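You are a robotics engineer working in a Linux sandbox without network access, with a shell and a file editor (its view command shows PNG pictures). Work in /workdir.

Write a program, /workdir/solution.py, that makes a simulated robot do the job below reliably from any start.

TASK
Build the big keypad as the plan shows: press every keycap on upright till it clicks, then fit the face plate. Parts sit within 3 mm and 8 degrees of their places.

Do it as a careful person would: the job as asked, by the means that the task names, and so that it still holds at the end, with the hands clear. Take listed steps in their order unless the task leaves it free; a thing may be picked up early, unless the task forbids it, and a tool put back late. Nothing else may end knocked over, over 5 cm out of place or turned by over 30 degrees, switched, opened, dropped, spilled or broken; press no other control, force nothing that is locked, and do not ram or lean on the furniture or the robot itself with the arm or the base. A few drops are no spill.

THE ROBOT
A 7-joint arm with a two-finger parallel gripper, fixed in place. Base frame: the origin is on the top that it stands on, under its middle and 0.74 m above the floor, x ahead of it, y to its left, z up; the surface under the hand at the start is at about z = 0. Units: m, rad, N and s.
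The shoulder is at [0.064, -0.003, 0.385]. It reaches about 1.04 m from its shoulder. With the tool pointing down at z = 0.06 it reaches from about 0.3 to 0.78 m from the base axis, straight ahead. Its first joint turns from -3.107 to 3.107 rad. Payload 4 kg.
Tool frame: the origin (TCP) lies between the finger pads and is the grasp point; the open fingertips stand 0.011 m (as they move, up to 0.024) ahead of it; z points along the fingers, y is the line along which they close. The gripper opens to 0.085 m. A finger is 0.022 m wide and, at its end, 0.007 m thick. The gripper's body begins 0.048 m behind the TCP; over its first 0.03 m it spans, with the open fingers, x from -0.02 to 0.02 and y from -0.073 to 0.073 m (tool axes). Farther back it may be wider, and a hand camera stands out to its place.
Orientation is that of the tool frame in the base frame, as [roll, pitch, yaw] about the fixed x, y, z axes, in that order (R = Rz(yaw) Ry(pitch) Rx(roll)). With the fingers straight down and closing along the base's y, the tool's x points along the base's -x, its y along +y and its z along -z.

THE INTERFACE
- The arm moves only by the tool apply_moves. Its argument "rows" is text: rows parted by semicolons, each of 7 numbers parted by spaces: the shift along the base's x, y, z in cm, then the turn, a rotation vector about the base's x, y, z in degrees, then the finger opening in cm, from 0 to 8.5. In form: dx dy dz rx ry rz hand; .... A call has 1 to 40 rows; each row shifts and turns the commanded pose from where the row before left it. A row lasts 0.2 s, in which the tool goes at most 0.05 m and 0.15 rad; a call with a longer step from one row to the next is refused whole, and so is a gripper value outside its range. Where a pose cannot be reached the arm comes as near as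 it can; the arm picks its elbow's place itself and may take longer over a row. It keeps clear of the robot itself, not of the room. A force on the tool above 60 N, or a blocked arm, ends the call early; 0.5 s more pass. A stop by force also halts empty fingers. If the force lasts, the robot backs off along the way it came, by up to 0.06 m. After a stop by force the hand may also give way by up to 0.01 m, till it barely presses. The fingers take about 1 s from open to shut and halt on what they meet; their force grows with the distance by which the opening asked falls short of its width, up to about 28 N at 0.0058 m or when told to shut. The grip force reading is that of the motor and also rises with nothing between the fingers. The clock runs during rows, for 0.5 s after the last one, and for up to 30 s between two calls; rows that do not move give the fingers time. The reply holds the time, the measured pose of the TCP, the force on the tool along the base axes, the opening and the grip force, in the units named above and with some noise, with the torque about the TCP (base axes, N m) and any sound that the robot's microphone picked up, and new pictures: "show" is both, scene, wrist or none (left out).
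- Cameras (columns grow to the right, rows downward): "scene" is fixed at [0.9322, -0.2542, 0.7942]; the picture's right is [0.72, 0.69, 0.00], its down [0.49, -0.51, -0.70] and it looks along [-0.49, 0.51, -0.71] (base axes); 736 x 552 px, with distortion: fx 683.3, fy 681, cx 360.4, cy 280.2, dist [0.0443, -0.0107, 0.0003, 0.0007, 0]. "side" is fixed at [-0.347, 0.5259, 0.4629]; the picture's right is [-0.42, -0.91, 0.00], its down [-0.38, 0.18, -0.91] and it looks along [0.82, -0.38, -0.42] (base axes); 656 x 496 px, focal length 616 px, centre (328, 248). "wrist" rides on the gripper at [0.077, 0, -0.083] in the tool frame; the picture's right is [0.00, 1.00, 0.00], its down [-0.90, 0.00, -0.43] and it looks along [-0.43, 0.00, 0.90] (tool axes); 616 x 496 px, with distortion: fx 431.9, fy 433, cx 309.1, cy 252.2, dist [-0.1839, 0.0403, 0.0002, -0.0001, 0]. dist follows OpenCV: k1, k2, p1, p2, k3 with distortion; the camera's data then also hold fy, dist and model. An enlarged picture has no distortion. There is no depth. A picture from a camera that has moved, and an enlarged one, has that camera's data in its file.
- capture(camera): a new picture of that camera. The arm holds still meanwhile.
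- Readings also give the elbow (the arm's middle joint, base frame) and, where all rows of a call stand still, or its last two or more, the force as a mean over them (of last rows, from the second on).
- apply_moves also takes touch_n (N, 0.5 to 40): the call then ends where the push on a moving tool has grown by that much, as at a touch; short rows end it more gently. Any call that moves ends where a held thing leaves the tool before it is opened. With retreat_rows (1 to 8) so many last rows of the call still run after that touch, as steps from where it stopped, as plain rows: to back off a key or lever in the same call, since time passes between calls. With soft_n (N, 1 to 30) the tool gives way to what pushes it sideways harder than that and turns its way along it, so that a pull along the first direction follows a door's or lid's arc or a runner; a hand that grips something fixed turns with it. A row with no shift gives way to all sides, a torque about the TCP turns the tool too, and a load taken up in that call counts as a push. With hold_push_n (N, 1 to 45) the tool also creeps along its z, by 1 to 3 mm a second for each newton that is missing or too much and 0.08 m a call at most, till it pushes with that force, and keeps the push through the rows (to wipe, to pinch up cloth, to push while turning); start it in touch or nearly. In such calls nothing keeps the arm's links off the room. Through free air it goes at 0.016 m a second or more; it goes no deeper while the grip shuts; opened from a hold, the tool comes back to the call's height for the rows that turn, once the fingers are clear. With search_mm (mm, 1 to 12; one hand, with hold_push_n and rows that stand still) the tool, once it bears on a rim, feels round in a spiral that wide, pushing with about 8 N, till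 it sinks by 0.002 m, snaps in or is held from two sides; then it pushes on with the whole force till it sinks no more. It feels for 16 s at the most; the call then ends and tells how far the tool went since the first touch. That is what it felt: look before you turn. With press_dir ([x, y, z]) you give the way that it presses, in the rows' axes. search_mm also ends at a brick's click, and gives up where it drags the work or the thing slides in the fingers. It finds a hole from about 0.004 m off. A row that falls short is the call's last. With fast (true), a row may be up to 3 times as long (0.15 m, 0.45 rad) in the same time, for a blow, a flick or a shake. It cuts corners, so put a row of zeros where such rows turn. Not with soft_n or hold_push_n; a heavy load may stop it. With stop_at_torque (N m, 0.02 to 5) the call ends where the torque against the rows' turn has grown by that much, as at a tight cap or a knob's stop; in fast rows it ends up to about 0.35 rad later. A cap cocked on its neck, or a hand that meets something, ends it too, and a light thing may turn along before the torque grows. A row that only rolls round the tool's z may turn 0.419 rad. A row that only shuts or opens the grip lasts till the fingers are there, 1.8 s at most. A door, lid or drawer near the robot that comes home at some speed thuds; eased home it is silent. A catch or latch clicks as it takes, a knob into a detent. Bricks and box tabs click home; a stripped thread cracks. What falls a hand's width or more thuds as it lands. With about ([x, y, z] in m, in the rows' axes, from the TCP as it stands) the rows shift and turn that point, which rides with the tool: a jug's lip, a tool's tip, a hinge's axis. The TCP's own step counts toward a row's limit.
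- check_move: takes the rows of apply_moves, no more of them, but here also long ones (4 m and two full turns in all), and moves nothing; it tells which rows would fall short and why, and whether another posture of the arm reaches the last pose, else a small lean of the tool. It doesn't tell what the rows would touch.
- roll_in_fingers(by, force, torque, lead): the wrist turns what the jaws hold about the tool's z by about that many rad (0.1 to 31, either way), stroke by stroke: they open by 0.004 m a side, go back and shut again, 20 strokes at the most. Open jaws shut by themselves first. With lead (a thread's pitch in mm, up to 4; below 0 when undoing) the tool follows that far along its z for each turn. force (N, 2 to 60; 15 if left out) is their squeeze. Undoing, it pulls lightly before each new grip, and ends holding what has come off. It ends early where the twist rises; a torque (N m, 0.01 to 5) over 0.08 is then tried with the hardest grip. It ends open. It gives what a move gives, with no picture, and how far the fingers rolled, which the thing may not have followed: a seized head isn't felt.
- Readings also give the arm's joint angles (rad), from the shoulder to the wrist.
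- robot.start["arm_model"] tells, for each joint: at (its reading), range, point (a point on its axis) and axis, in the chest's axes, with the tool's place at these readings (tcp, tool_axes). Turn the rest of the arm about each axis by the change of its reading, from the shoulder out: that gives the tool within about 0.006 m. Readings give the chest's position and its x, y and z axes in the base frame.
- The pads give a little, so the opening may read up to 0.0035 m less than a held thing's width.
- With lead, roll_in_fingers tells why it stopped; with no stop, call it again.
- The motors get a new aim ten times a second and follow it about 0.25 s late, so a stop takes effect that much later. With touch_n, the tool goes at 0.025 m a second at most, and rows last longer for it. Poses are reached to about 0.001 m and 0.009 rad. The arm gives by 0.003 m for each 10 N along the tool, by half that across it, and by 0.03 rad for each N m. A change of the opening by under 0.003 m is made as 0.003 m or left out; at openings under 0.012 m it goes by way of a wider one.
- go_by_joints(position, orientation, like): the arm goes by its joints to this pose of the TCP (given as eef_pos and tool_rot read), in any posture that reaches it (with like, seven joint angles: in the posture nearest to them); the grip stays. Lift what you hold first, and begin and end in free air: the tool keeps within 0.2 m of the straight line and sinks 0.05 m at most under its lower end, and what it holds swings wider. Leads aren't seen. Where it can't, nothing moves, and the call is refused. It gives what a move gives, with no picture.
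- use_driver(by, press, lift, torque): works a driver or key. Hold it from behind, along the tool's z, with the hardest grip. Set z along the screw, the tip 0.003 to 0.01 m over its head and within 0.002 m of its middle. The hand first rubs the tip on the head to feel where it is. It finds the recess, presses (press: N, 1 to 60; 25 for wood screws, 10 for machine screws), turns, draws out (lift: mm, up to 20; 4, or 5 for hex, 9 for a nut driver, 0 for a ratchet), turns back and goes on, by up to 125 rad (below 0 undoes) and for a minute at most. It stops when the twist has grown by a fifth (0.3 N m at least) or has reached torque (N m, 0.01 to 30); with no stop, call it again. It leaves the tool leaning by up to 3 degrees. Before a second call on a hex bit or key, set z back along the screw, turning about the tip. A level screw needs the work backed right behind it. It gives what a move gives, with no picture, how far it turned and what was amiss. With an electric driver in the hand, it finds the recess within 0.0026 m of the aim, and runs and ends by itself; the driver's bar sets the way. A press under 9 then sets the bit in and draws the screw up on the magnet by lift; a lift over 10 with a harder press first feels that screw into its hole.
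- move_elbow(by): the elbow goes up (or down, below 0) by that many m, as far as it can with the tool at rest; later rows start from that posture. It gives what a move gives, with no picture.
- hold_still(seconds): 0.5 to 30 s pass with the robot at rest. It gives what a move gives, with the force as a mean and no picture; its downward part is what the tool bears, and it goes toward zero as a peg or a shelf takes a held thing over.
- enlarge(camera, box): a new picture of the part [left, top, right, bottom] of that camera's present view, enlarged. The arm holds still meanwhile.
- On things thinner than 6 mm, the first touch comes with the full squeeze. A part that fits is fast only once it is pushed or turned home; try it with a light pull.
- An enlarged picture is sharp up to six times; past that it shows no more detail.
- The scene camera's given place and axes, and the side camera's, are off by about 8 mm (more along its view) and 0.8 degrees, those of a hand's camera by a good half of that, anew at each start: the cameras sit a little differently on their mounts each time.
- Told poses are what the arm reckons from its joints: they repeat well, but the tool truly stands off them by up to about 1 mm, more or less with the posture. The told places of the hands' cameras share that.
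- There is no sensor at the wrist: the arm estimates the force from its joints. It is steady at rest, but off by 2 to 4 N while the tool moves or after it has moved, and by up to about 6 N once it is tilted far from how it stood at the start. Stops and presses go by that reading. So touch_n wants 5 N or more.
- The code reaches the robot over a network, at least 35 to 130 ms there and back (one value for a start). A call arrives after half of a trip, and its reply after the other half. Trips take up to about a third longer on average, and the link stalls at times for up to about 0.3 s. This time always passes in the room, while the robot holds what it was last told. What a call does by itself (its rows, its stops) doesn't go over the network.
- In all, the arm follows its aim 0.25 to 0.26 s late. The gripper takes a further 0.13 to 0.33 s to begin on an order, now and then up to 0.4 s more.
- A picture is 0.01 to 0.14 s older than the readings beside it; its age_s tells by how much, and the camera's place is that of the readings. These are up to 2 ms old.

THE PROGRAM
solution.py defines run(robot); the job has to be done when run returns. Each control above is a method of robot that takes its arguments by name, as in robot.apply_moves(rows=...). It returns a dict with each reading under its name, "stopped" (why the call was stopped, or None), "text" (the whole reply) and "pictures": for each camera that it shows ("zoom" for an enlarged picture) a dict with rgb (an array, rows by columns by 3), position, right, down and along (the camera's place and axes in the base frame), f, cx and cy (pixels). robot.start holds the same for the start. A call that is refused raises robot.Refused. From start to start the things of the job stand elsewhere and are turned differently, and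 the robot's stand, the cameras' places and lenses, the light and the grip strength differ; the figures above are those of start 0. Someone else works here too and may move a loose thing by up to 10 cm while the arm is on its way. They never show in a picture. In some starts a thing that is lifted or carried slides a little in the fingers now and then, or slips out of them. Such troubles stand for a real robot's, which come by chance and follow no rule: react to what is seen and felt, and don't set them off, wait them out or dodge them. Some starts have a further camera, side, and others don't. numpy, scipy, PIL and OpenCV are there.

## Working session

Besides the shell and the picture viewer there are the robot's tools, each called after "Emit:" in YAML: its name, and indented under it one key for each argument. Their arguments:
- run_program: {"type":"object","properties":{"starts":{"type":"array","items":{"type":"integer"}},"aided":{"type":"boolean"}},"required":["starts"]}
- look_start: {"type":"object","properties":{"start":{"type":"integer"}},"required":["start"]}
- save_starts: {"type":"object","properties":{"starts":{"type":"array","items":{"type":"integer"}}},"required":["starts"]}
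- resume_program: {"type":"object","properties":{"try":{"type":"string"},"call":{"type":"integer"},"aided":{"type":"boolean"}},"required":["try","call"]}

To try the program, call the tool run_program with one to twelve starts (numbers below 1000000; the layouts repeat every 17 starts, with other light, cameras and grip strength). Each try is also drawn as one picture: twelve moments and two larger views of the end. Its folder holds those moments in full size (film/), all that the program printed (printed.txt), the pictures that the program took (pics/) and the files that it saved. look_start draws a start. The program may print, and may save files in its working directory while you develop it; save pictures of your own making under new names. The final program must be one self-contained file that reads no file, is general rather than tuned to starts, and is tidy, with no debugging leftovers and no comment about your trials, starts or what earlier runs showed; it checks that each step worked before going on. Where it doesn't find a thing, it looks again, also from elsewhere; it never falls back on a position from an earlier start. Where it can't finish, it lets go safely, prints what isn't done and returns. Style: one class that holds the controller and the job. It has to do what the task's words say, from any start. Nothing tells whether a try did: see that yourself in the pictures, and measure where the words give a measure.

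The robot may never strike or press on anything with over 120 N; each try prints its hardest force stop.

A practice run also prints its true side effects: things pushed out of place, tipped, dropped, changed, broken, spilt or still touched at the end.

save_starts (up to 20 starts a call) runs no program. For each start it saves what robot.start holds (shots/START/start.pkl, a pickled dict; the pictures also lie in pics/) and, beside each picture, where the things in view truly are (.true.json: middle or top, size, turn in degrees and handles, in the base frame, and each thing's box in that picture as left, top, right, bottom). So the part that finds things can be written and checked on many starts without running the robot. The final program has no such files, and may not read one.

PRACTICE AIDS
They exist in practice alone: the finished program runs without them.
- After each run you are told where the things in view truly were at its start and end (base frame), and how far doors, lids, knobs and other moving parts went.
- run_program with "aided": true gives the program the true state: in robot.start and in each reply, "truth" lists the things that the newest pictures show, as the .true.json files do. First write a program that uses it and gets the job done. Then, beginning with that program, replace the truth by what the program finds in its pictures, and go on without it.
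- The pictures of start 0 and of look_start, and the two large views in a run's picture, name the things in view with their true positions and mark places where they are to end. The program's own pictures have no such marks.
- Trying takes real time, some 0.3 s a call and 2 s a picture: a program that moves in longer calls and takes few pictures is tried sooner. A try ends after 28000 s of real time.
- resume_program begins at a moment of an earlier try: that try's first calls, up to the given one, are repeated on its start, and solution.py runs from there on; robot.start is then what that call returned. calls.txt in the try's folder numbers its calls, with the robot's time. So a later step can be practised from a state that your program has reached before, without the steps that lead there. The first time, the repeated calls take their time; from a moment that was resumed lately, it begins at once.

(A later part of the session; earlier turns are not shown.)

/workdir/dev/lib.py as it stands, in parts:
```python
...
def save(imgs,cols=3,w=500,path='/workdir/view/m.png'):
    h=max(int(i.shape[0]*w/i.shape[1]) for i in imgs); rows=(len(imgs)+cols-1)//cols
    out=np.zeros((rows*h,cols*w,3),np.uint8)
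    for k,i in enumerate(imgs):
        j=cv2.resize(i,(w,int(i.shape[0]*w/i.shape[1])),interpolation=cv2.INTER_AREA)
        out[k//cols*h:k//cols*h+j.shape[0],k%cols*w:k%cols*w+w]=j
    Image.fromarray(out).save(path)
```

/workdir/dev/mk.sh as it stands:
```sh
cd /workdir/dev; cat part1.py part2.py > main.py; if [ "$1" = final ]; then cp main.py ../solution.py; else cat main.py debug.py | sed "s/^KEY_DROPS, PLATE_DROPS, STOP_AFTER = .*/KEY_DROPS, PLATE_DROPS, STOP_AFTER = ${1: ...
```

Emit:
run_program:
  starts: [300,301,302,303,304,305,306,307,308,309,310,311]

```text
start 300: the program ran to its end; ended at 500 s after 369 calls; force stops 0; side effects: none; picture: runs/021_start300/film.png
truly, at the start (base frame, m): face plate middle [0.714, 0.335, 0.018], turned 3.0 degrees; number keycap middle [0.091, 0.246, 0.012], turned 4.0 degrees; clear keycap middle [0.151, 0.242, 0.012], turned -9.0 degrees; number keycap middle [0.211, 0.239, 0.012], turned 80.0 degrees; number keycap middle [0.271, 0.235, 0.012], turned -16.0 degrees; number keycap middle [0.095, 0.318, 0.012], turned -10.0 degrees; number keycap middle [0.155, 0.314, 0.012], turned -92.0 degrees; confirm keycap middle [0.215, 0.311, 0.012], turned 0.0 degrees; number keycap middle [0.275, 0.307, 0.012], turned 10.0 degrees; number keycap middle [0.632, 0.194, 0.012], turned -4.0 degrees; number keycap middle [0.679, 0.2, 0.012], turned 106.0 degrees; cancel keycap middle [0.757, 0.179, 0.012], turned 175.0 degrees; number keycap middle [0.824, 0.186, 0.012], turned 154.0 degrees; hole punch lever middle [0.877, -0.32, 0.138], turned to -0.0 degrees (shut 0.0, open 16.0)
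truly, at the end (base frame, m): face plate middle [0.449, 0.268, 0.052], turned 0.0 degrees; number keycap middle [0.386, 0.206, 0.042], turned 1.0 degrees; clear keycap middle [0.512, 0.248, 0.042], turned 0.0 degrees; number keycap middle [0.428, 0.29, 0.042], turned 0.0 degrees; number keycap middle [0.47, 0.206, 0.042], turned 0.0 degrees; number keycap middle [0.386, 0.248, 0.042], turned 0.0 degrees; number keycap middle [0.386, 0.29, 0.042], turned 0.0 degrees; confirm keycap middle [0.512, 0.206, 0.042], turned 0.0 degrees; number keycap middle [0.47, 0.248, 0.042], turned 0.0 degrees; number keycap middle [0.47, 0.29, 0.042], turned 0.0 degrees; number keycap middle [0.428, 0.206, 0.042], turned 0.0 degrees; cancel keycap middle [0.512, 0.29, 0.042], turned 0.0 degrees; number keycap middle [0.428, 0.248, 0.042], turned 0.0 degrees; switch board middle [0.449, 0.268, 0.029], turned 0.0 degrees; small keycap tray middle [0.183, 0.277, 0.006], turned -4.0 degrees; keypad plan middle [0.46, 0.572, 0.133], turned 0.0 degrees
truly, parts that move: hole punch lever turns from 0 (shut) to 16 (open) degrees: -0 at the start, -0 to -0 on the way, -0 at the end
The keypad is built.

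start 301: the program ran to its end; ended at 658 s after 471 calls; force stops 0; side effects: none; picture: runs/021_start301/film.png
truly, at the start (base frame, m): face plate middle [0.72, 0.339, 0.018], turned 0.0 degrees; number keycap middle [0.09, 0.239, 0.012], turned 8.0 degrees; clear keycap middle [0.15, 0.239, 0.012], turned -5.0 degrees; number keycap middle [0.21, 0.239, 0.012], turned 84.0 degrees; number keycap middle [0.27, 0.239, 0.012], turned -12.0 degrees; number keycap middle [0.09, 0.311, 0.012], turned -6.0 degrees; number keycap middle [0.15, 0.311, 0.012], turned -88.0 degrees; confirm keycap middle [0.21, 0.311, 0.012], turned 4.0 degrees; number keycap middle [0.27, 0.311, 0.012], turned 14.0 degrees; number keycap middle [0.63, 0.203, 0.012], turned -7.0 degrees; number keycap middle [0.688, 0.192, 0.012], turned -99.0 degrees; cancel keycap middle [0.75, 0.203, 0.012], turned -3.0 degrees; number keycap middle [0.866, 0.183, 0.008], turned -5.0 degrees; keypad plan middle [0.455, 0.572, 0.133], turned 0.0 degrees; switch board middle [0.45, 0.27, 0.029], turned 0.0 degrees; small keycap tray middle [0.18, 0.275, 0.006], turned 0.0 degrees
truly, at the end (base frame, m): face plate middle [0.448, 0.268, 0.052], turned 0.0 degrees; number keycap middle [0.386, 0.207, 0.042], turned 1.0 degrees; clear keycap middle [0.512, 0.249, 0.042], turned 1.0 degrees; number keycap middle [0.428, 0.291, 0.042], turned 0.0 degrees; number keycap middle [0.47, 0.207, 0.042], turned 0.0 degrees; number keycap middle [0.386, 0.249, 0.042], turned 0.0 degrees; number keycap middle [0.386, 0.291, 0.042], turned 1.0 degrees; confirm keycap middle [0.512, 0.207, 0.042], turned 2.0 degrees; number keycap middle [0.47, 0.249, 0.042], turned 0.0 degrees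; number keycap middle [0.47, 0.291, 0.042], turned 1.0 degrees; number keycap middle [0.428, 0.207, 0.042], turned 0.0 degrees; cancel keycap middle [0.512, 0.291, 0.042], turned 0.0 degrees; number keycap middle [0.428, 0.249, 0.042], turned 0.0 degrees; switch board middle [0.449, 0.269, 0.029], turned 0.0 degrees; small keycap tray middle [0.18, 0.275, 0.006], turned 0.0 degrees; keypad plan middle [0.455, 0.572, 0.133], turned 0.0 degrees
The keypad is built.

start 302: the program ran to its end; ended at 491 s after 362 calls; force stops 0; side effects: none; picture: runs/021_start302/film.png
truly, at the start (base frame, m): face plate middle [0.759, 0.347, 0.018], turned 0.0 degrees; number keycap middle [0.14, 0.239, 0.012], turned 8.0 degrees; clear keycap middle [0.2, 0.239, 0.012], turned -5.0 degrees; number keycap middle [0.26, 0.239, 0.012], turned 84.0 degrees; number keycap middle [0.32, 0.239, 0.012], turned -12.0 degrees; number keycap middle [0.14, 0.311, 0.012], turned -6.0 degrees; number keycap middle [0.2, 0.311, 0.012], turned -88.0 degrees; confirm keycap middle [0.26, 0.311, 0.012], turned 4.0 degrees; number keycap middle [0.32, 0.311, 0.012], turned 14.0 degrees; number keycap middle [0.668, 0.211, 0.012], turned -7.0 degrees; number keycap middle [0.907, 0.198, 0.008], turned -97.0 degrees; cancel keycap middle [0.788, 0.21, 0.012], turned -3.0 degrees; number keycap middle [0.744, 0.101, 0.008], turned -87.0 degrees; switch board middle [0.5, 0.27, 0.029], turned 0.0 degrees
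truly, at the end (base frame, m): face plate middle [0.5, 0.27, 0.052], turned 0.0 degrees; number keycap middle [0.437, 0.208, 0.042], turned 0.0 degrees; clear keycap middle [0.563, 0.25, 0.042], turned 0.0 degrees; number keycap middle [0.479, 0.292, 0.042], turned 0.0 degrees; number keycap middle [0.521, 0.208, 0.042], turned 0.0 degrees; number keycap middle [0.437, 0.25, 0.042], turned 0.0 degrees; number keycap middle [0.437, 0.292, 0.042], turned 0.0 degrees; confirm keycap middle [0.563, 0.208, 0.042], turned 0.0 degrees; number keycap middle [0.521, 0.25, 0.042], turned 0.0 degrees; number keycap middle [0.521, 0.292, 0.042], turned 0.0 degrees; number keycap middle [0.479, 0.208, 0.042], turned 0.0 degrees; cancel keycap middle [0.563, 0.292, 0.042], turned 0.0 degrees; number keycap middle [0.479, 0.25, 0.042], turned 0.0 degrees; switch board middle [0.5, 0.27, 0.029], turned 0.0 degrees; small keycap tray middle [0.23, 0.275, 0.006], turned 0.0 degrees; keypad plan middle [0.5, 0.57, 0.133], turned 0.0 degrees
The keypad is built.

start 303: the program ran to its end; ended at 484 s after 339 calls; force stops 0; side effects: none; picture: runs/021_start303/film.png
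truly, at the start (base frame, m): face plate middle [0.708, 0.33, 0.018], turned 2.0 degrees; number keycap middle [0.09, 0.239, 0.012], turned 8.0 degrees; clear keycap middle [0.15, 0.239, 0.012], turned -5.0 degrees; number keycap middle [0.21, 0.239, 0.012], turned 84.0 degrees; number keycap middle [0.27, 0.239, 0.012], turned -12.0 degrees; number keycap middle [0.09, 0.311, 0.012], turned -6.0 degrees; number keycap middle [0.15, 0.311, 0.012], turned -88.0 degrees; confirm keycap middle [0.21, 0.311, 0.012], turned 4.0 degrees; number keycap middle [0.27, 0.311, 0.012], turned 14.0 degrees; number keycap middle [0.623, 0.191, 0.012], turned -5.0 degrees; number keycap middle [0.683, 0.193, 0.012], turned 8.0 degrees; cancel keycap middle [0.743, 0.195, 0.012], turned -1.0 degrees; number keycap middle [0.878, 0.264, 0.008], turned 126.0 degrees; switch board middle [0.45, 0.27, 0.029], turned 0.0 degrees; keypad plan middle [0.45, 0.57, 0.133], turned 0.0 degrees; small keycap tray middle [0.18, 0.275, 0.006], turned 0.0 degrees
truly, at the end (base frame, m): face plate middle [0.45, 0.269, 0.052], turned 0.0 degrees; number keycap middle [0.387, 0.207, 0.042], turned 0.0 degrees; clear keycap middle [0.513, 0.25, 0.042], turned -1.0 degrees; number keycap middle [0.429, 0.291, 0.042], turned 0.0 degrees; number keycap middle [0.471, 0.207, 0.042], turned 0.0 degrees; number keycap middle [0.387, 0.249, 0.042], turned 1.0 degrees; number keycap middle [0.387, 0.291, 0.042], turned 0.0 degrees; confirm keycap middle [0.513, 0.208, 0.042], turned 0.0 degrees; number keycap middle [0.471, 0.249, 0.042], turned 0.0 degrees; number keycap middle [0.471, 0.291, 0.042], turned 0.0 degrees; number keycap middle [0.429, 0.207, 0.042], turned 0.0 degrees; cancel keycap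 middle [0.513, 0.292, 0.042], turned 0.0 degrees; number keycap middle [0.429, 0.249, 0.042], turned 0.0 degrees; switch board middle [0.45, 0.269, 0.029], turned 0.0 degrees; small keycap tray middle [0.18, 0.275, 0.006], turned 0.0 degrees; keypad plan middle [0.45, 0.57, 0.133], turned 0.0 degrees
The keypad is built.

start 304: the program ran to its end; ended at 505 s after 366 calls; force stops 0; side effects: none; picture: runs/021_start304/film.png
truly, at the start (base frame, m): face plate middle [0.709, 0.324, 0.018], turned -2.0 degrees; number keycap middle [0.09, 0.239, 0.012], turned 8.0 degrees; clear keycap middle [0.15, 0.239, 0.012], turned -5.0 degrees; number keycap middle [0.21, 0.239, 0.012], turned 84.0 degrees; number keycap middle [0.27, 0.239, 0.012], turned -12.0 degrees; number keycap middle [0.09, 0.311, 0.012], turned -6.0 degrees; number keycap middle [0.15, 0.311, 0.012], turned -88.0 degrees; confirm keycap middle [0.21, 0.311, 0.012], turned 4.0 degrees; number keycap middle [0.27, 0.311, 0.012], turned 14.0 degrees; number keycap middle [0.613, 0.192, 0.012], turned -9.0 degrees; number keycap middle [0.877, 0.261, 0.008], turned -121.0 degrees; cancel keycap middle [0.776, 0.176, 0.012], turned 119.0 degrees; number keycap middle [0.869, 0.156, 0.008], turned -92.0 degrees
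truly, at the end (base frame, m): face plate middle [0.449, 0.27, 0.052], turned 0.0 degrees; number keycap middle [0.387, 0.208, 0.042], turned 0.0 degrees; clear keycap middle [0.513, 0.25, 0.042], turned 1.0 degrees; number keycap middle [0.429, 0.292, 0.042], turned 0.0 degrees; number keycap middle [0.471, 0.208, 0.042], turned 0.0 degrees; number keycap middle [0.387, 0.25, 0.042], turned 0.0 degrees; number keycap middle [0.387, 0.292, 0.042], turned 0.0 degrees; confirm keycap middle [0.513, 0.208, 0.042], turned 0.0 degrees; number keycap middle [0.471, 0.25, 0.042], turned 0.0 degrees; number keycap middle [0.471, 0.292, 0.042], turned 0.0 degrees; number keycap middle [0.429, 0.208, 0.042], turned 0.0 degrees; cancel keycap middle [0.513, 0.292, 0.042], turned 0.0 degrees; number keycap middle [0.429, 0.25, 0.042], turned 0.0 degrees; switch board middle [0.45, 0.27, 0.029], turned 0.0 degrees; small keycap tray middle [0.18, 0.275, 0.006], turned 0.0 degrees; keypad plan middle [0.488, 0.563, 0.133], turned 1.0 degrees
The keypad is built.

start 305: the program ran to its end; ended at 479 s after 329 calls; force stops 0; side effects: none; picture: runs/021_start305/film.png
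truly, at the start (base frame, m): face plate middle [0.721, 0.335, 0.018], turned -1.0 degrees; number keycap middle [0.09, 0.239, 0.012], turned 8.0 degrees; clear keycap middle [0.15, 0.239, 0.012], turned -5.0 degrees; number keycap middle [0.21, 0.239, 0.012], turned 84.0 degrees; number keycap middle [0.27, 0.239, 0.012], turned -12.0 degrees; number keycap middle [0.09, 0.311, 0.012], turned -6.0 degrees; number keycap middle [0.15, 0.311, 0.012], turned -88.0 degrees; confirm keycap middle [0.21, 0.311, 0.012], turned 4.0 degrees; number keycap middle [0.27, 0.311, 0.012], turned 14.0 degrees; number keycap middle [0.629, 0.2, 0.012], turned -8.0 degrees; number keycap middle [0.689, 0.199, 0.012], turned 5.0 degrees; cancel keycap middle [0.754, 0.18, 0.012], turned 122.0 degrees; number keycap middle [0.809, 0.198, 0.012], turned 92.0 degrees; switch board middle [0.45, 0.27, 0.029], turned 0.0 degrees; keypad plan middle [0.45, 0.57, 0.133], turned 0.0 degrees; small keycap tray middle [0.18, 0.275, 0.006], turned 0.0 degrees
truly, at the end (base frame, m): face plate middle [0.45, 0.268, 0.052], turned 0.0 degrees; number keycap middle [0.388, 0.207, 0.042], turned 2.0 degrees; clear keycap middle [0.514, 0.249, 0.042], turned 3.0 degrees; number keycap middle [0.429, 0.291, 0.042], turned 0.0 degrees; number keycap middle [0.472, 0.207, 0.042], turned 0.0 degrees; number keycap middle [0.388, 0.249, 0.042], turned 1.0 degrees; number keycap middle [0.387, 0.291, 0.042], turned 1.0 degrees; confirm keycap middle [0.514, 0.207, 0.042], turned 0.0 degrees; number keycap middle [0.472, 0.249, 0.042], turned 0.0 degrees; number keycap middle [0.471, 0.291, 0.042], turned 0.0 degrees; number keycap middle [0.43, 0.207, 0.042], turned 1.0 degrees; cancel keycap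 middle [0.513, 0.291, 0.042], turned 0.0 degrees; number keycap middle [0.43, 0.249, 0.042], turned 0.0 degrees; switch board middle [0.451, 0.269, 0.029], turned 0.0 degrees; small keycap tray middle [0.18, 0.275, 0.006], turned 0.0 degrees; keypad plan middle [0.45, 0.57, 0.133], turned 0.0 degrees
The keypad is built.

start 306: the program ran to its end; ended at 442 s after 320 calls; force stops 0; side effects: none; picture: runs/021_start306/film.png
truly, at the start (base frame, m): face plate middle [0.712, 0.33, 0.018], turned 0.0 degrees; number keycap middle [0.09, 0.239, 0.012], turned 8.0 degrees; clear keycap middle [0.15, 0.239, 0.012], turned -5.0 degrees; number keycap middle [0.21, 0.239, 0.012], turned 84.0 degrees; number keycap middle [0.27, 0.239, 0.012], turned -12.0 degrees; number keycap middle [0.09, 0.311, 0.012], turned -6.0 degrees; number keycap middle [0.15, 0.311, 0.012], turned -88.0 degrees; confirm keycap middle [0.21, 0.311, 0.012], turned 4.0 degrees; number keycap middle [0.27, 0.311, 0.012], turned 14.0 degrees; number keycap middle [0.621, 0.195, 0.012], turned -7.0 degrees; number keycap middle [0.681, 0.194, 0.012], turned 6.0 degrees; cancel keycap middle [0.741, 0.194, 0.012], turned -3.0 degrees; number keycap middle [0.801, 0.193, 0.012], turned 93.0 degrees; small keycap tray middle [0.18, 0.275, 0.006], turned 0.0 degrees; switch board middle [0.45, 0.27, 0.029], turned 0.0 degrees; keypad plan middle [0.439, 0.555, 0.133], turned 0.0 degrees
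truly, at the end (base frame, m): face plate middle [0.451, 0.269, 0.052], turned 0.0 degrees; number keycap middle [0.387, 0.207, 0.042], turned 0.0 degrees; clear keycap middle [0.513, 0.249, 0.042], turned 0.0 degrees; number keycap middle [0.429, 0.291, 0.042], turned 0.0 degrees; number keycap middle [0.471, 0.207, 0.042], turned 0.0 degrees; number keycap middle [0.387, 0.249, 0.042], turned 0.0 degrees; number keycap middle [0.387, 0.291, 0.042], turned 0.0 degrees; confirm keycap middle [0.513, 0.207, 0.042], turned 0.0 degrees; number keycap middle [0.471, 0.249, 0.042], turned -1.0 degrees; number keycap middle [0.471, 0.291, 0.042], turned 0.0 degrees; number keycap middle [0.429, 0.207, 0.042], turned 0.0 degrees; cancel keycap middle [0.513, 0.291, 0.042], turned 0.0 degrees; number keycap middle [0.429, 0.249, 0.042], turned 0.0 degrees; switch board middle [0.45, 0.269, 0.029], turned 0.0 degrees; small keycap tray middle [0.18, 0.275, 0.006], turned 0.0 degrees; keypad plan middle [0.439, 0.555, 0.133], turned 0.0 degrees
The keypad is built.

start 307: the program ran to its end; ended at 571 s after 415 calls; force stops 0; side effects: none; picture: runs/021_start307/film.png
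truly, at the start (base frame, m): face plate middle [0.328, -0.67, 0.018], turned -89.0 degrees; number keycap middle [0.239, -0.04, 0.012], turned -82.0 degrees; clear keycap middle [0.239, -0.1, 0.012], turned -95.0 degrees; number keycap middle [0.239, -0.16, 0.012], turned -6.0 degrees; number keycap middle [0.239, -0.22, 0.012], turned -102.0 degrees; number keycap middle [0.311, -0.04, 0.012], turned -96.0 degrees; number keycap middle [0.311, -0.1, 0.012], turned -178.0 degrees; confirm keycap middle [0.311, -0.16, 0.012], turned -86.0 degrees; number keycap middle [0.311, -0.22, 0.012], turned -76.0 degrees; number keycap middle [0.19, -0.583, 0.012], turned -96.0 degrees; number keycap middle [0.191, -0.643, 0.012], turned -83.0 degrees; cancel keycap middle [0.192, -0.703, 0.012], turned -92.0 degrees; number keycap middle [0.194, -0.763, 0.012], turned 4.0 degrees; switch board middle [0.27, -0.4, 0.029], turned -90.0 degrees; keypad plan middle [0.558, -0.387, 0.133], turned -90.0 degrees; small keycap tray middle [0.275, -0.13, 0.006], turned -90.0 degrees
truly, at the end (base frame, m): face plate middle [0.269, -0.4, 0.052], turned -90.0 degrees; number keycap middle [0.207, -0.337, 0.042], turned -90.0 degrees; clear keycap middle [0.249, -0.463, 0.042], turned -90.0 degrees; number keycap middle [0.291, -0.379, 0.042], turned -90.0 degrees; number keycap middle [0.207, -0.421, 0.042], turned -90.0 degrees; number keycap middle [0.249, -0.337, 0.042], turned -90.0 degrees; number keycap middle [0.291, -0.337, 0.042], turned -90.0 degrees; confirm keycap middle [0.207, -0.463, 0.042], turned -90.0 degrees; number keycap middle [0.249, -0.421, 0.042], turned -90.0 degrees; number keycap middle [0.291, -0.421, 0.042], turned -90.0 degrees; number keycap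 middle [0.207, -0.379, 0.042], turned -91.0 degrees; cancel keycap middle [0.291, -0.463, 0.042], turned -90.0 degrees; number keycap middle [0.249, -0.379, 0.042], turned -90.0 degrees; switch board middle [0.269, -0.4, 0.029], turned -90.0 degrees; small keycap tray middle [0.275, -0.13, 0.006], turned -90.0 degrees; keypad plan middle [0.558, -0.387, 0.133], turned -90.0 degrees
The keypad is built.

start 308: the program ran to its end; ended at 680 s after 459 calls; force stops 0; side effects: none; picture: runs/021_start308/film.png
truly, at the start (base frame, m): face plate middle [0.724, 0.334, 0.018], turned -3.0 degrees; number keycap middle [0.09, 0.239, 0.012], turned 8.0 degrees; clear keycap middle [0.15, 0.239, 0.012], turned -5.0 degrees; number keycap middle [0.21, 0.239, 0.012], turned 84.0 degrees; number keycap middle [0.27, 0.239, 0.012], turned -12.0 degrees; number keycap middle [0.09, 0.311, 0.012], turned -6.0 degrees; number keycap middle [0.15, 0.311, 0.012], turned -88.0 degrees; confirm keycap middle [0.21, 0.311, 0.012], turned 4.0 degrees; number keycap middle [0.27, 0.311, 0.012], turned 14.0 degrees; number keycap middle [0.626, 0.203, 0.012], turned -10.0 degrees; number keycap middle [0.686, 0.2, 0.012], turned 3.0 degrees; cancel keycap middle [0.746, 0.196, 0.012], turned -6.0 degrees; number keycap middle [0.806, 0.193, 0.012], turned 90.0 degrees; switch board middle [0.45, 0.27, 0.029], turned 0.0 degrees; large keycap tray middle [0.722, 0.3, 0.006], turned -3.0 degrees
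truly, at the end (base frame, m): face plate middle [0.724, 0.334, 0.018], turned -3.0 degrees; number keycap middle [0.387, 0.208, 0.042], turned 0.0 degrees; clear keycap middle [0.335, 0.287, 0.014], turned 10.0 degrees; number keycap middle [0.429, 0.292, 0.042], turned 0.0 degrees; number keycap middle [0.471, 0.208, 0.042], turned 0.0 degrees; number keycap middle [0.387, 0.25, 0.042], turned 0.0 degrees; number keycap middle [0.387, 0.292, 0.042], turned 0.0 degrees; confirm keycap middle [0.513, 0.208, 0.042], turned 0.0 degrees; number keycap middle [0.471, 0.25, 0.042], turned 0.0 degrees; number keycap middle [0.471, 0.292, 0.042], turned 0.0 degrees; number keycap middle [0.429, 0.208, 0.042], turned 0.0 degrees; cancel keycap middle [0.513, 0.292, 0.042], turned 0.0 degrees; number keycap middle [0.429, 0.25, 0.042], turned 0.0 degrees; red plug middle [0.905, 0.192, 0.006], turned -9.0 degrees; yellow plug middle [0.945, 0.192, 0.006], turned -15.0 degrees; blue plug middle [0.985, 0.192, 0.006], turned -13.0 degrees
Not done: keycaps not pressed on: Clear; face plate not fitted.

start 309: the program ran to its end; ended at 494 s after 337 calls; force stops 0; side effects: none; picture: runs/021_start309/film.png
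truly, at the start (base frame, m): face plate middle [0.719, 0.345, 0.018], turned -1.0 degrees; number keycap middle [0.09, 0.243, 0.012], turned 6.0 degrees; clear keycap middle [0.15, 0.241, 0.012], turned -7.0 degrees; number keycap middle [0.21, 0.238, 0.012], turned 82.0 degrees; number keycap middle [0.27, 0.236, 0.012], turned -14.0 degrees; number keycap middle [0.092, 0.315, 0.012], turned -8.0 degrees; number keycap middle [0.152, 0.312, 0.012], turned -90.0 degrees; confirm keycap middle [0.212, 0.31, 0.012], turned 2.0 degrees; number keycap middle [0.272, 0.308, 0.012], turned 12.0 degrees; number keycap middle [0.628, 0.21, 0.012], turned -8.0 degrees; number keycap middle [0.681, 0.218, 0.012], turned -83.0 degrees; cancel keycap middle [0.759, 0.189, 0.012], turned -148.0 degrees; number keycap middle [0.82, 0.22, 0.012], turned 28.0 degrees; switch board middle [0.45, 0.27, 0.029], turned 0.0 degrees; small keycap tray middle [0.181, 0.275, 0.006], turned -2.0 degrees; large keycap tray middle [0.719, 0.311, 0.006], turned -1.0 degrees
truly, at the end (base frame, m): face plate middle [0.45, 0.269, 0.052], turned 0.0 degrees; number keycap middle [0.387, 0.207, 0.042], turned 0.0 degrees; clear keycap middle [0.513, 0.25, 0.042], turned 1.0 degrees; number keycap middle [0.429, 0.291, 0.042], turned 0.0 degrees; number keycap middle [0.471, 0.207, 0.042], turned 0.0 degrees; number keycap middle [0.387, 0.249, 0.042], turned 0.0 degrees; number keycap middle [0.387, 0.291, 0.042], turned 0.0 degrees; confirm keycap middle [0.513, 0.208, 0.042], turned 1.0 degrees; number keycap middle [0.471, 0.249, 0.042], turned 0.0 degrees; number keycap middle [0.471, 0.291, 0.042], turned 0.0 degrees; number keycap middle [0.429, 0.207, 0.042], turned 0.0 degrees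; cancel keycap middle [0.513, 0.292, 0.042], turned 0.0 degrees; number keycap middle [0.429, 0.249, 0.042], turned 0.0 degrees; switch board middle [0.45, 0.269, 0.029], turned 0.0 degrees; small keycap tray middle [0.181, 0.275, 0.006], turned -2.0 degrees; keypad plan middle [0.45, 0.57, 0.133], turned 0.0 degrees
The keypad is built.

start 310: the program ran to its end; ended at 478 s after 339 calls; force stops 0; side effects: none; picture: runs/021_start310/film.png
truly, at the start (base frame, m): face plate middle [0.722, 0.324, 0.018], turned 1.0 degrees; number keycap middle [0.09, 0.239, 0.012], turned 8.0 degrees; clear keycap middle [0.15, 0.239, 0.012], turned -5.0 degrees; number keycap middle [0.21, 0.239, 0.012], turned 84.0 degrees; number keycap middle [0.27, 0.239, 0.012], turned -12.0 degrees; number keycap middle [0.09, 0.311, 0.012], turned -6.0 degrees; number keycap middle [0.15, 0.311, 0.012], turned -88.0 degrees; confirm keycap middle [0.21, 0.311, 0.012], turned 4.0 degrees; number keycap middle [0.27, 0.311, 0.012], turned 14.0 degrees; number keycap middle [0.634, 0.187, 0.012], turned -6.0 degrees; number keycap middle [0.692, 0.174, 0.012], turned -153.0 degrees; cancel keycap middle [0.754, 0.189, 0.012], turned -2.0 degrees; number keycap middle [0.821, 0.171, 0.012], turned -22.0 degrees; switch board middle [0.45, 0.27, 0.029], turned 0.0 degrees
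truly, at the end (base frame, m): face plate middle [0.45, 0.269, 0.052], turned 0.0 degrees; number keycap middle [0.386, 0.207, 0.042], turned 0.0 degrees; clear keycap middle [0.512, 0.249, 0.042], turned 0.0 degrees; number keycap middle [0.428, 0.291, 0.042], turned 0.0 degrees; number keycap middle [0.47, 0.207, 0.042], turned 0.0 degrees; number keycap middle [0.386, 0.249, 0.042], turned 0.0 degrees; number keycap middle [0.386, 0.291, 0.042], turned 0.0 degrees; confirm keycap middle [0.512, 0.207, 0.042], turned 0.0 degrees; number keycap middle [0.47, 0.249, 0.042], turned 0.0 degrees; number keycap middle [0.47, 0.291, 0.042], turned 0.0 degrees; number keycap middle [0.428, 0.207, 0.042], turned -1.0 degrees; cancel keycap middle [0.512, 0.291, 0.042], turned 0.0 degrees; number keycap middle [0.428, 0.249, 0.042], turned 0.0 degrees; switch board middle [0.449, 0.269, 0.029], turned 0.0 degrees; small keycap tray middle [0.18, 0.275, 0.006], turned 0.0 degrees; keypad plan middle [0.413, 0.57, 0.133], turned 0.0 degrees
The keypad is built.

start 311: the program ran to its end; ended at 458 s after 323 calls; force stops 0; side effects: none; picture: runs/021_start311/film.png
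truly, at the start (base frame, m): face plate middle [0.72, 0.339, 0.018], turned 0.0 degrees; number keycap middle [0.09, 0.239, 0.012], turned 8.0 degrees; clear keycap middle [0.15, 0.239, 0.012], turned -5.0 degrees; number keycap middle [0.21, 0.239, 0.012], turned 84.0 degrees; number keycap middle [0.27, 0.239, 0.012], turned -12.0 degrees; number keycap middle [0.09, 0.311, 0.012], turned -6.0 degrees; number keycap middle [0.15, 0.311, 0.012], turned -88.0 degrees; confirm keycap middle [0.21, 0.311, 0.012], turned 4.0 degrees; number keycap middle [0.27, 0.311, 0.012], turned 14.0 degrees; number keycap middle [0.63, 0.203, 0.012], turned -7.0 degrees; number keycap middle [0.69, 0.203, 0.012], turned 6.0 degrees; cancel keycap middle [0.75, 0.203, 0.012], turned -3.0 degrees; number keycap middle [0.877, 0.267, 0.008], turned -173.0 degrees; small keycap tray middle [0.18, 0.275, 0.006], turned 0.0 degrees; keypad plan middle [0.451, 0.563, 0.133], turned 0.0 degrees; yellow t-shirt middle [-0.128, 0.416, 0.032], its own corners (two of the hem, then the upper outer ends) [[-0.049, 0.42, 0.001], [-0.121, 0.412, 0.001], [-0.177, 0.514, 0.001], [-0.073, 0.339, 0.001]], the middle of its top edge [-0.212, 0.438, 0.005], 20% lying open
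truly, at the end (base frame, m): face plate middle [0.451, 0.27, 0.052], turned 0.0 degrees; number keycap middle [0.387, 0.208, 0.042], turned 0.0 degrees; clear keycap middle [0.513, 0.249, 0.042], turned 0.0 degrees; number keycap middle [0.429, 0.292, 0.042], turned 0.0 degrees; number keycap middle [0.471, 0.207, 0.042], turned 0.0 degrees; number keycap middle [0.387, 0.25, 0.042], turned 0.0 degrees; number keycap middle [0.387, 0.292, 0.042], turned 1.0 degrees; confirm keycap middle [0.513, 0.207, 0.042], turned 0.0 degrees; number keycap middle [0.471, 0.249, 0.042], turned 0.0 degrees; number keycap middle [0.471, 0.291, 0.042], turned 0.0 degrees; number keycap middle [0.429, 0.208, 0.042], turned 0.0 degrees; cancel keycap middle [0.513, 0.291, 0.042], turned 0.0 degrees; number keycap middle [0.429, 0.25, 0.042], turned 0.0 degrees; switch board middle [0.45, 0.27, 0.029], turned 0.0 degrees; small keycap tray middle [0.18, 0.275, 0.006], turned 0.0 degrees; keypad plan middle [0.451, 0.563, 0.133], turned 0.0 degrees
The keypad is built.
```

View /workdir/runs/021_start308/film.png

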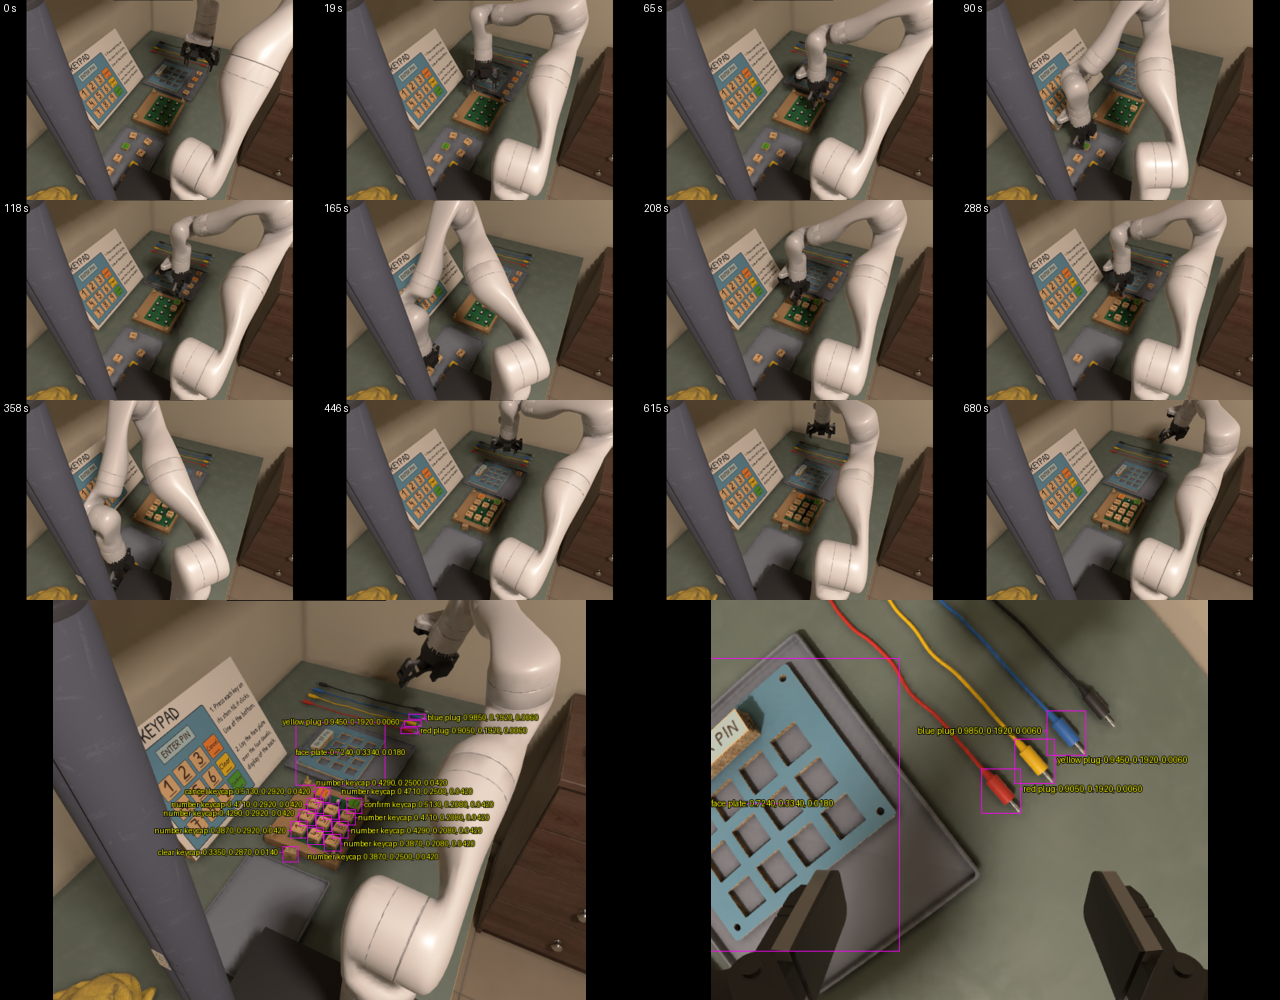

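```bash
cd /workdir/runs/021_start308; ls; ls pics | wc -l; ls pics | grep png | tr '\n' ' '; echo; wc -l calls.txt; head -5 calls.txt | cut -c1-250; cat ../../dev/calls.py; cat ../../dev/debug.py
```

```text
calls.txt
film
film.png
pics
printed.txt
solution.py
210
000_scene.png 000_side.png 000_wrist.png 001_scene.png 011_wrist.png 014_wrist.png 018_wrist.png 021_wrist.png 025_wrist.png 028_wrist.png 032_wrist.png 037_wrist.png 042_zoom.png 051_wrist.png 052_zoom.png 058_zoom.png 070_zoom.png 079_wrist.png 080_zoom.png 086_zoom.png 099_zoom.png 108_wrist.png 109_zoom.png 115_zoom.png 130_zoom.png 139_wrist.png 140_zoom.png 146_zoom.png 158_zoom.png 166_wrist.png 167_zoom.png 173_zoom.png 185_zoom.png 193_wrist.png 194_zoom.png 200_zoom.png 212_zoom.png 220_wrist.png 221_zoom.png 226_zoom.png 238_zoom.png 246_wrist.png 247_zoom.png 252_zoom.png 264_zoom.png 272_wrist.png 273_zoom.png 282_zoom.png 290_wrist.png 291_zoom.png 297_zoom.png 310_zoom.png 324_wrist.png 327_wrist.png 330_wrist.png 333_wrist.png 337_wrist.png 340_wrist.png 343_wrist.png 346_wrist.png 349_wrist.png 353_wrist.png 356_wrist.png 359_wrist.png 362_wrist.png 365_wrist.png 368_wrist.png 372_wrist.png 375_wrist.png 378_wrist.png 381_wrist.png 384_wrist.png 388_wrist.png 391_wrist.png 394_wrist.png 397_wrist.png 400_wrist.png 403_zoom.png 413_wrist.png 414_zoom.png 419_zoom.png 433_wrist.png 437_wrist.png 440_wrist.png 444_wrist.png 447_wrist.png 450_wrist.png 453_wrist.png 456_wrist.png 459_wrist.png 462_wrist.png 466_wrist.png 469_wrist.png 472_wrist.png 475_wrist.png 478_wrist.png 481_wrist.png 484_wrist.png 488_wrist.png 491_wrist.png 494_wrist.png 497_wrist.png 500_wrist.png 503_wrist.png 506_wrist.png 
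459 calls.txt
1 0.1 s capture
2 2.8 s move_elbow
3 3.0 s check_move
4 8.6 s apply_moves
5 10.3 s go_by_joints
from lib import *
R=Run(sys.argv[1]); a,b=map(int,sys.argv[2:4])
for n,name,kw,rep,_ in R.log[a-1:b]:
    if 'eef_pos' not in rep or name in('capture','enlarge'): print(n,name,str(rep.get('would fall short',''))[:100]); continue
    T=tool_of(rep); w=apply(T,(0,0,-0.3095)); e=np.array(rep['elbow'])
    print(n,name[:5],len(kw.get('rows','').split(';')),'t%.1f'%rep['time'],'E',e.round(3),'W',w.round(3),fmt(T),'w',rep['gripper_width'],'F',rep['finger_force'],rep['wrist_force'] if len(sys.argv)>4 else '',rep['joint angles'] if len(sys.argv)>5 else '',rep.get('heard') or '',str(rep['stopped'] or '')[11:75])


# ======== development tracing ========
import time as _time, pickle as _pickle, traceback as _tb
_plain_run = run
_out = []
_print = print
def print(*a): _out.append(' '.join(map(str, a)))
LIMIT = 1300
KEY_DROPS, PLATE_DROPS, STOP_AFTER = (), 0, False
def _fmt(v):
    if isinstance(v, np.ndarray) and v.shape == (4, 4):
        e = np.degrees(Rotation.from_matrix(v[:3, :3]).as_euler("ZYX"))
        return "<%.1f %.1f %.1f|%.1f %.1f %.1f>" % (*(v[:3, 3] * 1000), *e)
    if isinstance(v, SimpleNamespace):
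        if hasattr(v, "side"): return "plan(side %d lean %.0f depth %.1f cost %.2f)" % (v.side, np.degrees(v.lean), v.depth * 1000, v.cost)
        if hasattr(v, "name"): return "%s:%.2f%s" % (v.name, v.score, _fmt(v.pose))
        return "view"
    if isinstance(v, (list, tuple, set)): return "[" + " ".join(_fmt(x) for x in list(v)[:12]) + "]" if len(v) <= 12 else "[..%d]" % len(v)
    if isinstance(v, np.ndarray): return str(v.round(3).tolist()) if v.size < 8 else "arr"
    if isinstance(v, float): return "%.4g" % v
    if callable(v): return "fn"
    return str(v)
class _Proxy:
    def __init__(self, r): self._r = r; self.start = r.start; self.Refused = r.Refused; self.n = 0; self.log = []; self.t = 0; self.w = 0; self.carries = self.plates = 0; self.rng = np.random.default_rng(int(np.asarray(r.start["pictures"]["wrist"]["rgb"], float).sum()))
    def __getattr__(self, name):
        f = getattr(self._r, name)
        def call(**kw):
            drop = False
            if name == "apply_moves" and 0.02 < self.w < 0.027 and kw["rows"].endswith(" 0.0000") and PLATE_DROPS:
                rows = kw["rows"].split(";"); self.plates += 1
                if self.plates == 1: self.when = self.rng.choice([1, 2, 2, 2, 3, 3, 4])
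                drop = self.plates == self.when
            if drop:
                k = self.rng.integers(0, len(rows))
                f(rows=";".join(rows[:k] + [r.rsplit(" ", 1)[0] + " 4.0" for r in rows[k:k + 3]])); kw = dict(rows="0 0 0 0 0 0 4;0 0 0 0 0 0 4;0 0 0 0 0 0 0")
            try:
                rep = f(**kw)
                if drop: rep["stopped"] = "DROPPED"; print("DROP call %d at row %d of %d" % (self.when, k, len(rows)), rep["eef_pos"])
                self.w = rep.get("gripper_width", self.w)
            except self.Refused as e: print("EXC refused", name, str(e)[:150]); raise
            self.n += 1
            self.log.append((self.n, name, kw, {k: v for k, v in rep.items() if k != "pictures"}, {c: {k: v for k, v in p.items() if k != "rgb"} for c, p in rep.get("pictures", {}).items()}))
            if "time" in rep: self.t = rep["time"]
            if self.t > LIMIT: raise SystemError("time limit")
            if name == "check_move":
                if "would fall short" in rep: print("      #%d check: %s" % (self.n, rep["would fall short"][:150]))
            elif "eef_pos" in rep and (rep["stopped"] or "heard" in rep or "hold_push_n" in kw or name != "apply_moves"):
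                print("      #%d %s %s pos %s F %s w %s heard %s went %s stop: %s" % (self.n, name, {k: v for k, v in kw.items() if k not in ("rows", "press_dir", "position", "orientation", "like")}, rep["eef_pos"], rep["wrist_force"], rep["gripper_width"], rep.get("heard"), rep.get("the tool went since the first touch"), str(rep["stopped"])[:110]))
            return rep
        return call
def _trace(owner, name, P, depth=[0]):
    f = owner[name] if isinstance(owner, dict) else getattr(owner, name)
    def g(*a, **k):
        n0 = P.n; depth[0] += 1
        try: r = f(*a, **k)
        finally: depth[0] -= 1
        print("  " * depth[0] + "%s(%s) #%d-%d t%.0f -> %s" % (name, " ".join(_fmt(x) for x in a if not isinstance(x, KeypadBuilder)), n0, P.n, P.t, _fmt(r)))
        if name == "calibrate": print("  MOUNT", _fmt(a[0].mount), "BOARD", _fmt(a[0].board)); P.mount = a[0].mount; P.board = a[0].board
        if name == "track_board": print("      BOARD", _fmt(a[0].board))
        if name == "take_stock": print("  STOCK missing", [n for n in SEATS if n not in a[0].keys and n not in a[0].seated], "plate", a[0].plate is not None)
        return r
    if isinstance(owner, dict): owner[name] = g
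    else: setattr(owner, name, g)
def run(robot):
    P = _Proxy(robot); P.mount = P.board = None
    for n in "calibrate take_stock approach grasp put_down_here set_aside measure_held_key press_on pick_key check_keys look_at_plate hover_over_dowels slip_onto_dowels pick_plate lay_plate take_up_stance track_board find_board_again slip_onto_stem press_home right_key".split():
        if hasattr(KeypadBuilder, n): _trace(KeypadBuilder, n, P)
    for n in ("measure_key", "fit_plate"): _trace(_plain_run.__globals__, n, P)
    if STOP_AFTER:
        _tb0 = KeypadBuilder.track_board
        def off(self, view):
            ok = _tb0(self, view); a = P.rng.uniform(0, 6.3); d = shift(STOP_AFTER * np.cos(a), STOP_AFTER * np.sin(a))
            if self.holds(0.0245) and not P.carries: P.carries = 1; self.board = d @ self.board; print("OFFSET", _fmt(d))
            return ok
        KeypadBuilder.track_board = off
    try: _plain_run(P)
    except SystemError: print("LIMIT")
    except Exception: print("EXC", _tb.format_exc()[-900:])
    finally:
        _pickle.dump(dict(log=P.log, mount=P.mount, board=P.board), open("log.pkl", "wb")); open("trace.txt", "w").write("\n".join(_out) + "\n"); _print(_out[-1][-300:], "cpu %.0f t %.0f" % (_time.process_time(), P.t))
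```

```bash
cd /workdir/runs/021_start308; sed -n 262,300p calls.txt | tr '\n' ';'; python3 -c "
from PIL import Image
ims=[Image.open('pics/%s.png'%n).convert('RGB').resize((616,496)) for n in ['310_zoom','324_wrist','327_wrist','330_wrist']]
W=Image.new('RGB',(1232,992))
for i,m in enumerate(ims): W.paste(m,((i%2)*616,(i//2)*496))
W.save('/workdir/view/a308.png')"; cat pics/310_zoom.json; cat /workdir/dev/lib.py
```

```text
262 375.7 s apply_moves;263 375.8 s check_move;264 377.3 s apply_moves;265 378.1 s apply_moves;266 380.5 s apply_moves;267 382.1 s apply_moves;268 383.5 s apply_moves;269 385.4 s move_elbow;270 385.6 s check_move;271 388.8 s apply_moves;272 388.9 s enlarge;273 391.9 s apply_moves;274 392.9 s apply_moves;275 394.0 s apply_moves;276 395.6 s apply_moves;277 396.8 s apply_moves;278 398.2 s apply_moves;279 398.4 s check_move;280 400.4 s apply_moves;281 401.3 s apply_moves;282 402.1 s apply_moves;283 402.2 s check_move;284 405.2 s apply_moves;285 405.4 s capture;286 405.6 s check_move;287 407.4 s apply_moves;288 407.5 s capture;289 410.5 s check_move;290 412.2 s apply_moves;291 412.3 s capture;292 415.4 s check_move;293 417.3 s apply_moves;294 417.4 s capture;295 418.4 s check_move;296 421.3 s apply_moves;297 421.4 s capture;298 424.7 s check_move;299 426.8 s apply_moves;300 426.9 s capture;{"position": [0.1591, 0.3289, 0.1746], "right": [0.9954, -0.095, 0.003], "down": [-0.0835, -0.8584, 0.5062], "along": [-0.0455, -0.5042, -0.8625], "f": 1545.3, "cx": 297.2, "cy": 274.6, "age_s": 0.037}import sys, json, pickle, glob, os
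sys.path.insert(0,'/workdir/dev')
from main import *
import main
from PIL import Image
def fmt(v):
    if v is None: return 'None'
    e=np.degrees(Rotation.from_matrix(v[:3,:3]).as_euler("ZYX"))
    return "<%.1f %.1f %.1f|%.1f %.1f %.1f>"%(*(v[:3,3]*1000),*e)
def pose_of(s):
    a=[float(x) for x in s.strip('<>').replace('|',' ').split()]
    p=shift(*(np.array(a[:3])/1000)); p[:3,:3]=Rotation.from_euler("ZYX",a[3:],degrees=True).as_matrix(); return p
def tool_of(rep):
    t=shift(*rep['eef_pos']); t[:3,:3]=Rotation.from_euler('xyz',rep['tool_rot']).as_matrix(); return t
class Run:
    def __init__(s,name):
        s.dir=sorted(glob.glob('/workdir/runs/%s*'%name.rstrip('/')),key=len)[0]
        d=pickle.load(open(s.dir+'/log.pkl','rb')); s.log=d['log']; s.mount=d['mount']; s.board=d['board']
        files=sorted([f for f in glob.glob(s.dir+'/pics/*.png') if not os.path.basename(f).startswith('000_')],key=lambda f:int(os.path.basename(f).split('_')[0]))
        calls=[(e[0],c,p) for e in s.log for c,p in e[4].items()]
        s.pics={}
        if len(files)==len(calls):
            for f,(n,c,p) in zip(files,calls): s.pics[n]=(f,c,p)
        else:
            js=[(f,json.load(open(f[:-3]+'json'))) for f in files]; i=0
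            for n,c,p in calls:
                if i<len(js) and js[i][0].endswith(c+'.png') and np.allclose(js[i][1]['position'],p['position'],atol=2e-4): s.pics[n]=(js[i][0],c,p); i+=1
    def view(s,n,mount=True):
        f,c,p=s.pics[n]
        return make_view(dict(p,rgb=np.array(Image.open(f).convert('RGB'))), s.mount if (mount and c in('wrist','zoom')) else None)
    def tool(s,n):
        for e in reversed(s.log[:n]):
            if 'eef_pos' in e[3]: return tool_of(e[3])
    def rep(s,n): return s.log[n-1][3]
def draw(view,pts,col=(0,255,255),img=None,r=1):
    if img is None: img=view.blurred[0].astype(np.uint8).copy()
    for u,v in project(view,pts):
        if abs(u)<5000 and abs(v)<5000: cv2.circle(img,(int(u*16),int(v*16)),r*16,col,-1,cv2.LINE_AA,4)
    return img
def save(imgs,cols=3,w=500,path='/workdir/view/m.png'):
    h=max(int(i.shape[0]*w/i.shape[1]) for i in imgs); rows=(len(imgs)+cols-1)//cols
    out=np.zeros((rows*h,cols*w,3),np.uint8)
    for k,i in enumerate(imgs):
        j=cv2.resize(i,(w,int(i.shape[0]*w/i.shape[1])),interpolation=cv2.INTER_AREA)
        out[k//cols*h:k//cols*h+j.shape[0],k%cols*w:k%cols*w+w]=j
    Image.fromarray(out).save(path)
```

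View /workdir/view/a308.png

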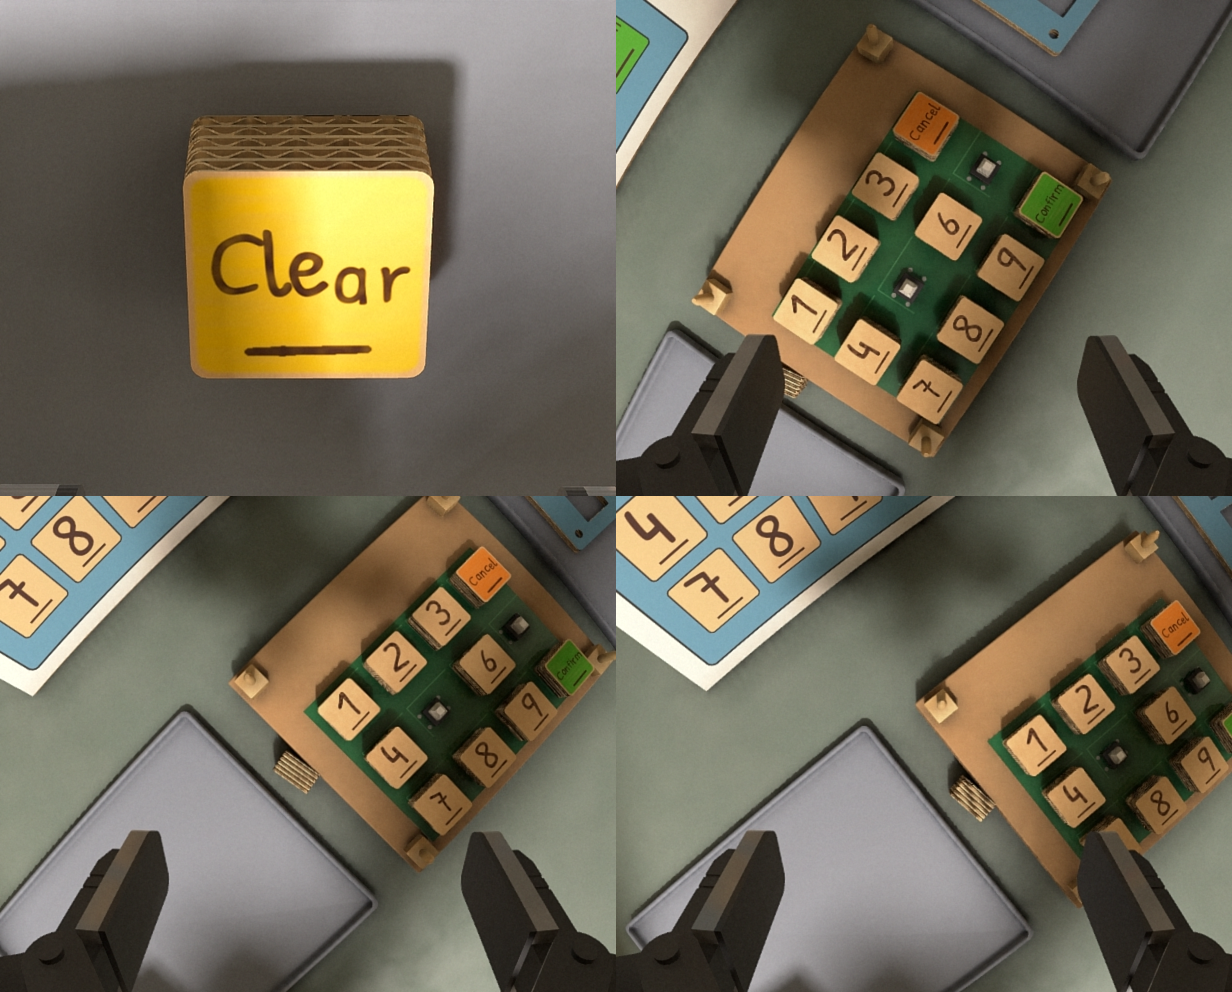

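```bash
cd /workdir/dev; cp main.py good_021.py; sh mk.sh
```

```text
(no output)
```

Emit:
run_program:
  starts: [308]

```text
start 308: the program ran to its end; ended at 491 s after 349 calls; force stops 0; side effects: none; picture: runs/022_start308/film.png
truly, at the start (base frame, m): face plate middle [0.724, 0.334, 0.018], turned -3.0 degrees; number keycap middle [0.09, 0.239, 0.012], turned 8.0 degrees; clear keycap middle [0.15, 0.239, 0.012], turned -5.0 degrees; number keycap middle [0.21, 0.239, 0.012], turned 84.0 degrees; number keycap middle [0.27, 0.239, 0.012], turned -12.0 degrees; number keycap middle [0.09, 0.311, 0.012], turned -6.0 degrees; number keycap middle [0.15, 0.311, 0.012], turned -88.0 degrees; confirm keycap middle [0.21, 0.311, 0.012], turned 4.0 degrees; number keycap middle [0.27, 0.311, 0.012], turned 14.0 degrees; number keycap middle [0.626, 0.203, 0.012], turned -10.0 degrees; number keycap middle [0.686, 0.2, 0.012], turned 3.0 degrees; cancel keycap middle [0.746, 0.196, 0.012], turned -6.0 degrees; number keycap middle [0.806, 0.193, 0.012], turned 90.0 degrees; switch board middle [0.45, 0.27, 0.029], turned 0.0 degrees; large keycap tray middle [0.722, 0.3, 0.006], turned -3.0 degrees
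truly, at the end (base frame, m): face plate middle [0.451, 0.27, 0.052], turned 0.0 degrees; number keycap middle [0.388, 0.208, 0.042], turned 0.0 degrees; clear keycap middle [0.514, 0.25, 0.042], turned 0.0 degrees; number keycap middle [0.43, 0.292, 0.042], turned 0.0 degrees; number keycap middle [0.472, 0.208, 0.042], turned 0.0 degrees; number keycap middle [0.388, 0.25, 0.042], turned 0.0 degrees; number keycap middle [0.388, 0.292, 0.042], turned 0.0 degrees; confirm keycap middle [0.514, 0.208, 0.042], turned 0.0 degrees; number keycap middle [0.472, 0.25, 0.042], turned 0.0 degrees; number keycap middle [0.472, 0.292, 0.042], turned 0.0 degrees; number keycap middle [0.43, 0.208, 0.042], turned 0.0 degrees; cancel keycap middle [0.514, 0.292, 0.042], turned 0.0 degrees; number keycap middle [0.43, 0.25, 0.042], turned 2.0 degrees; switch board middle [0.451, 0.27, 0.029], turned 0.0 degrees; small keycap tray middle [0.18, 0.275, 0.006], turned 0.0 degrees; keypad plan middle [0.441, 0.566, 0.133], turned 0.0 degrees
The keypad is built. cpu 32 t 491
```

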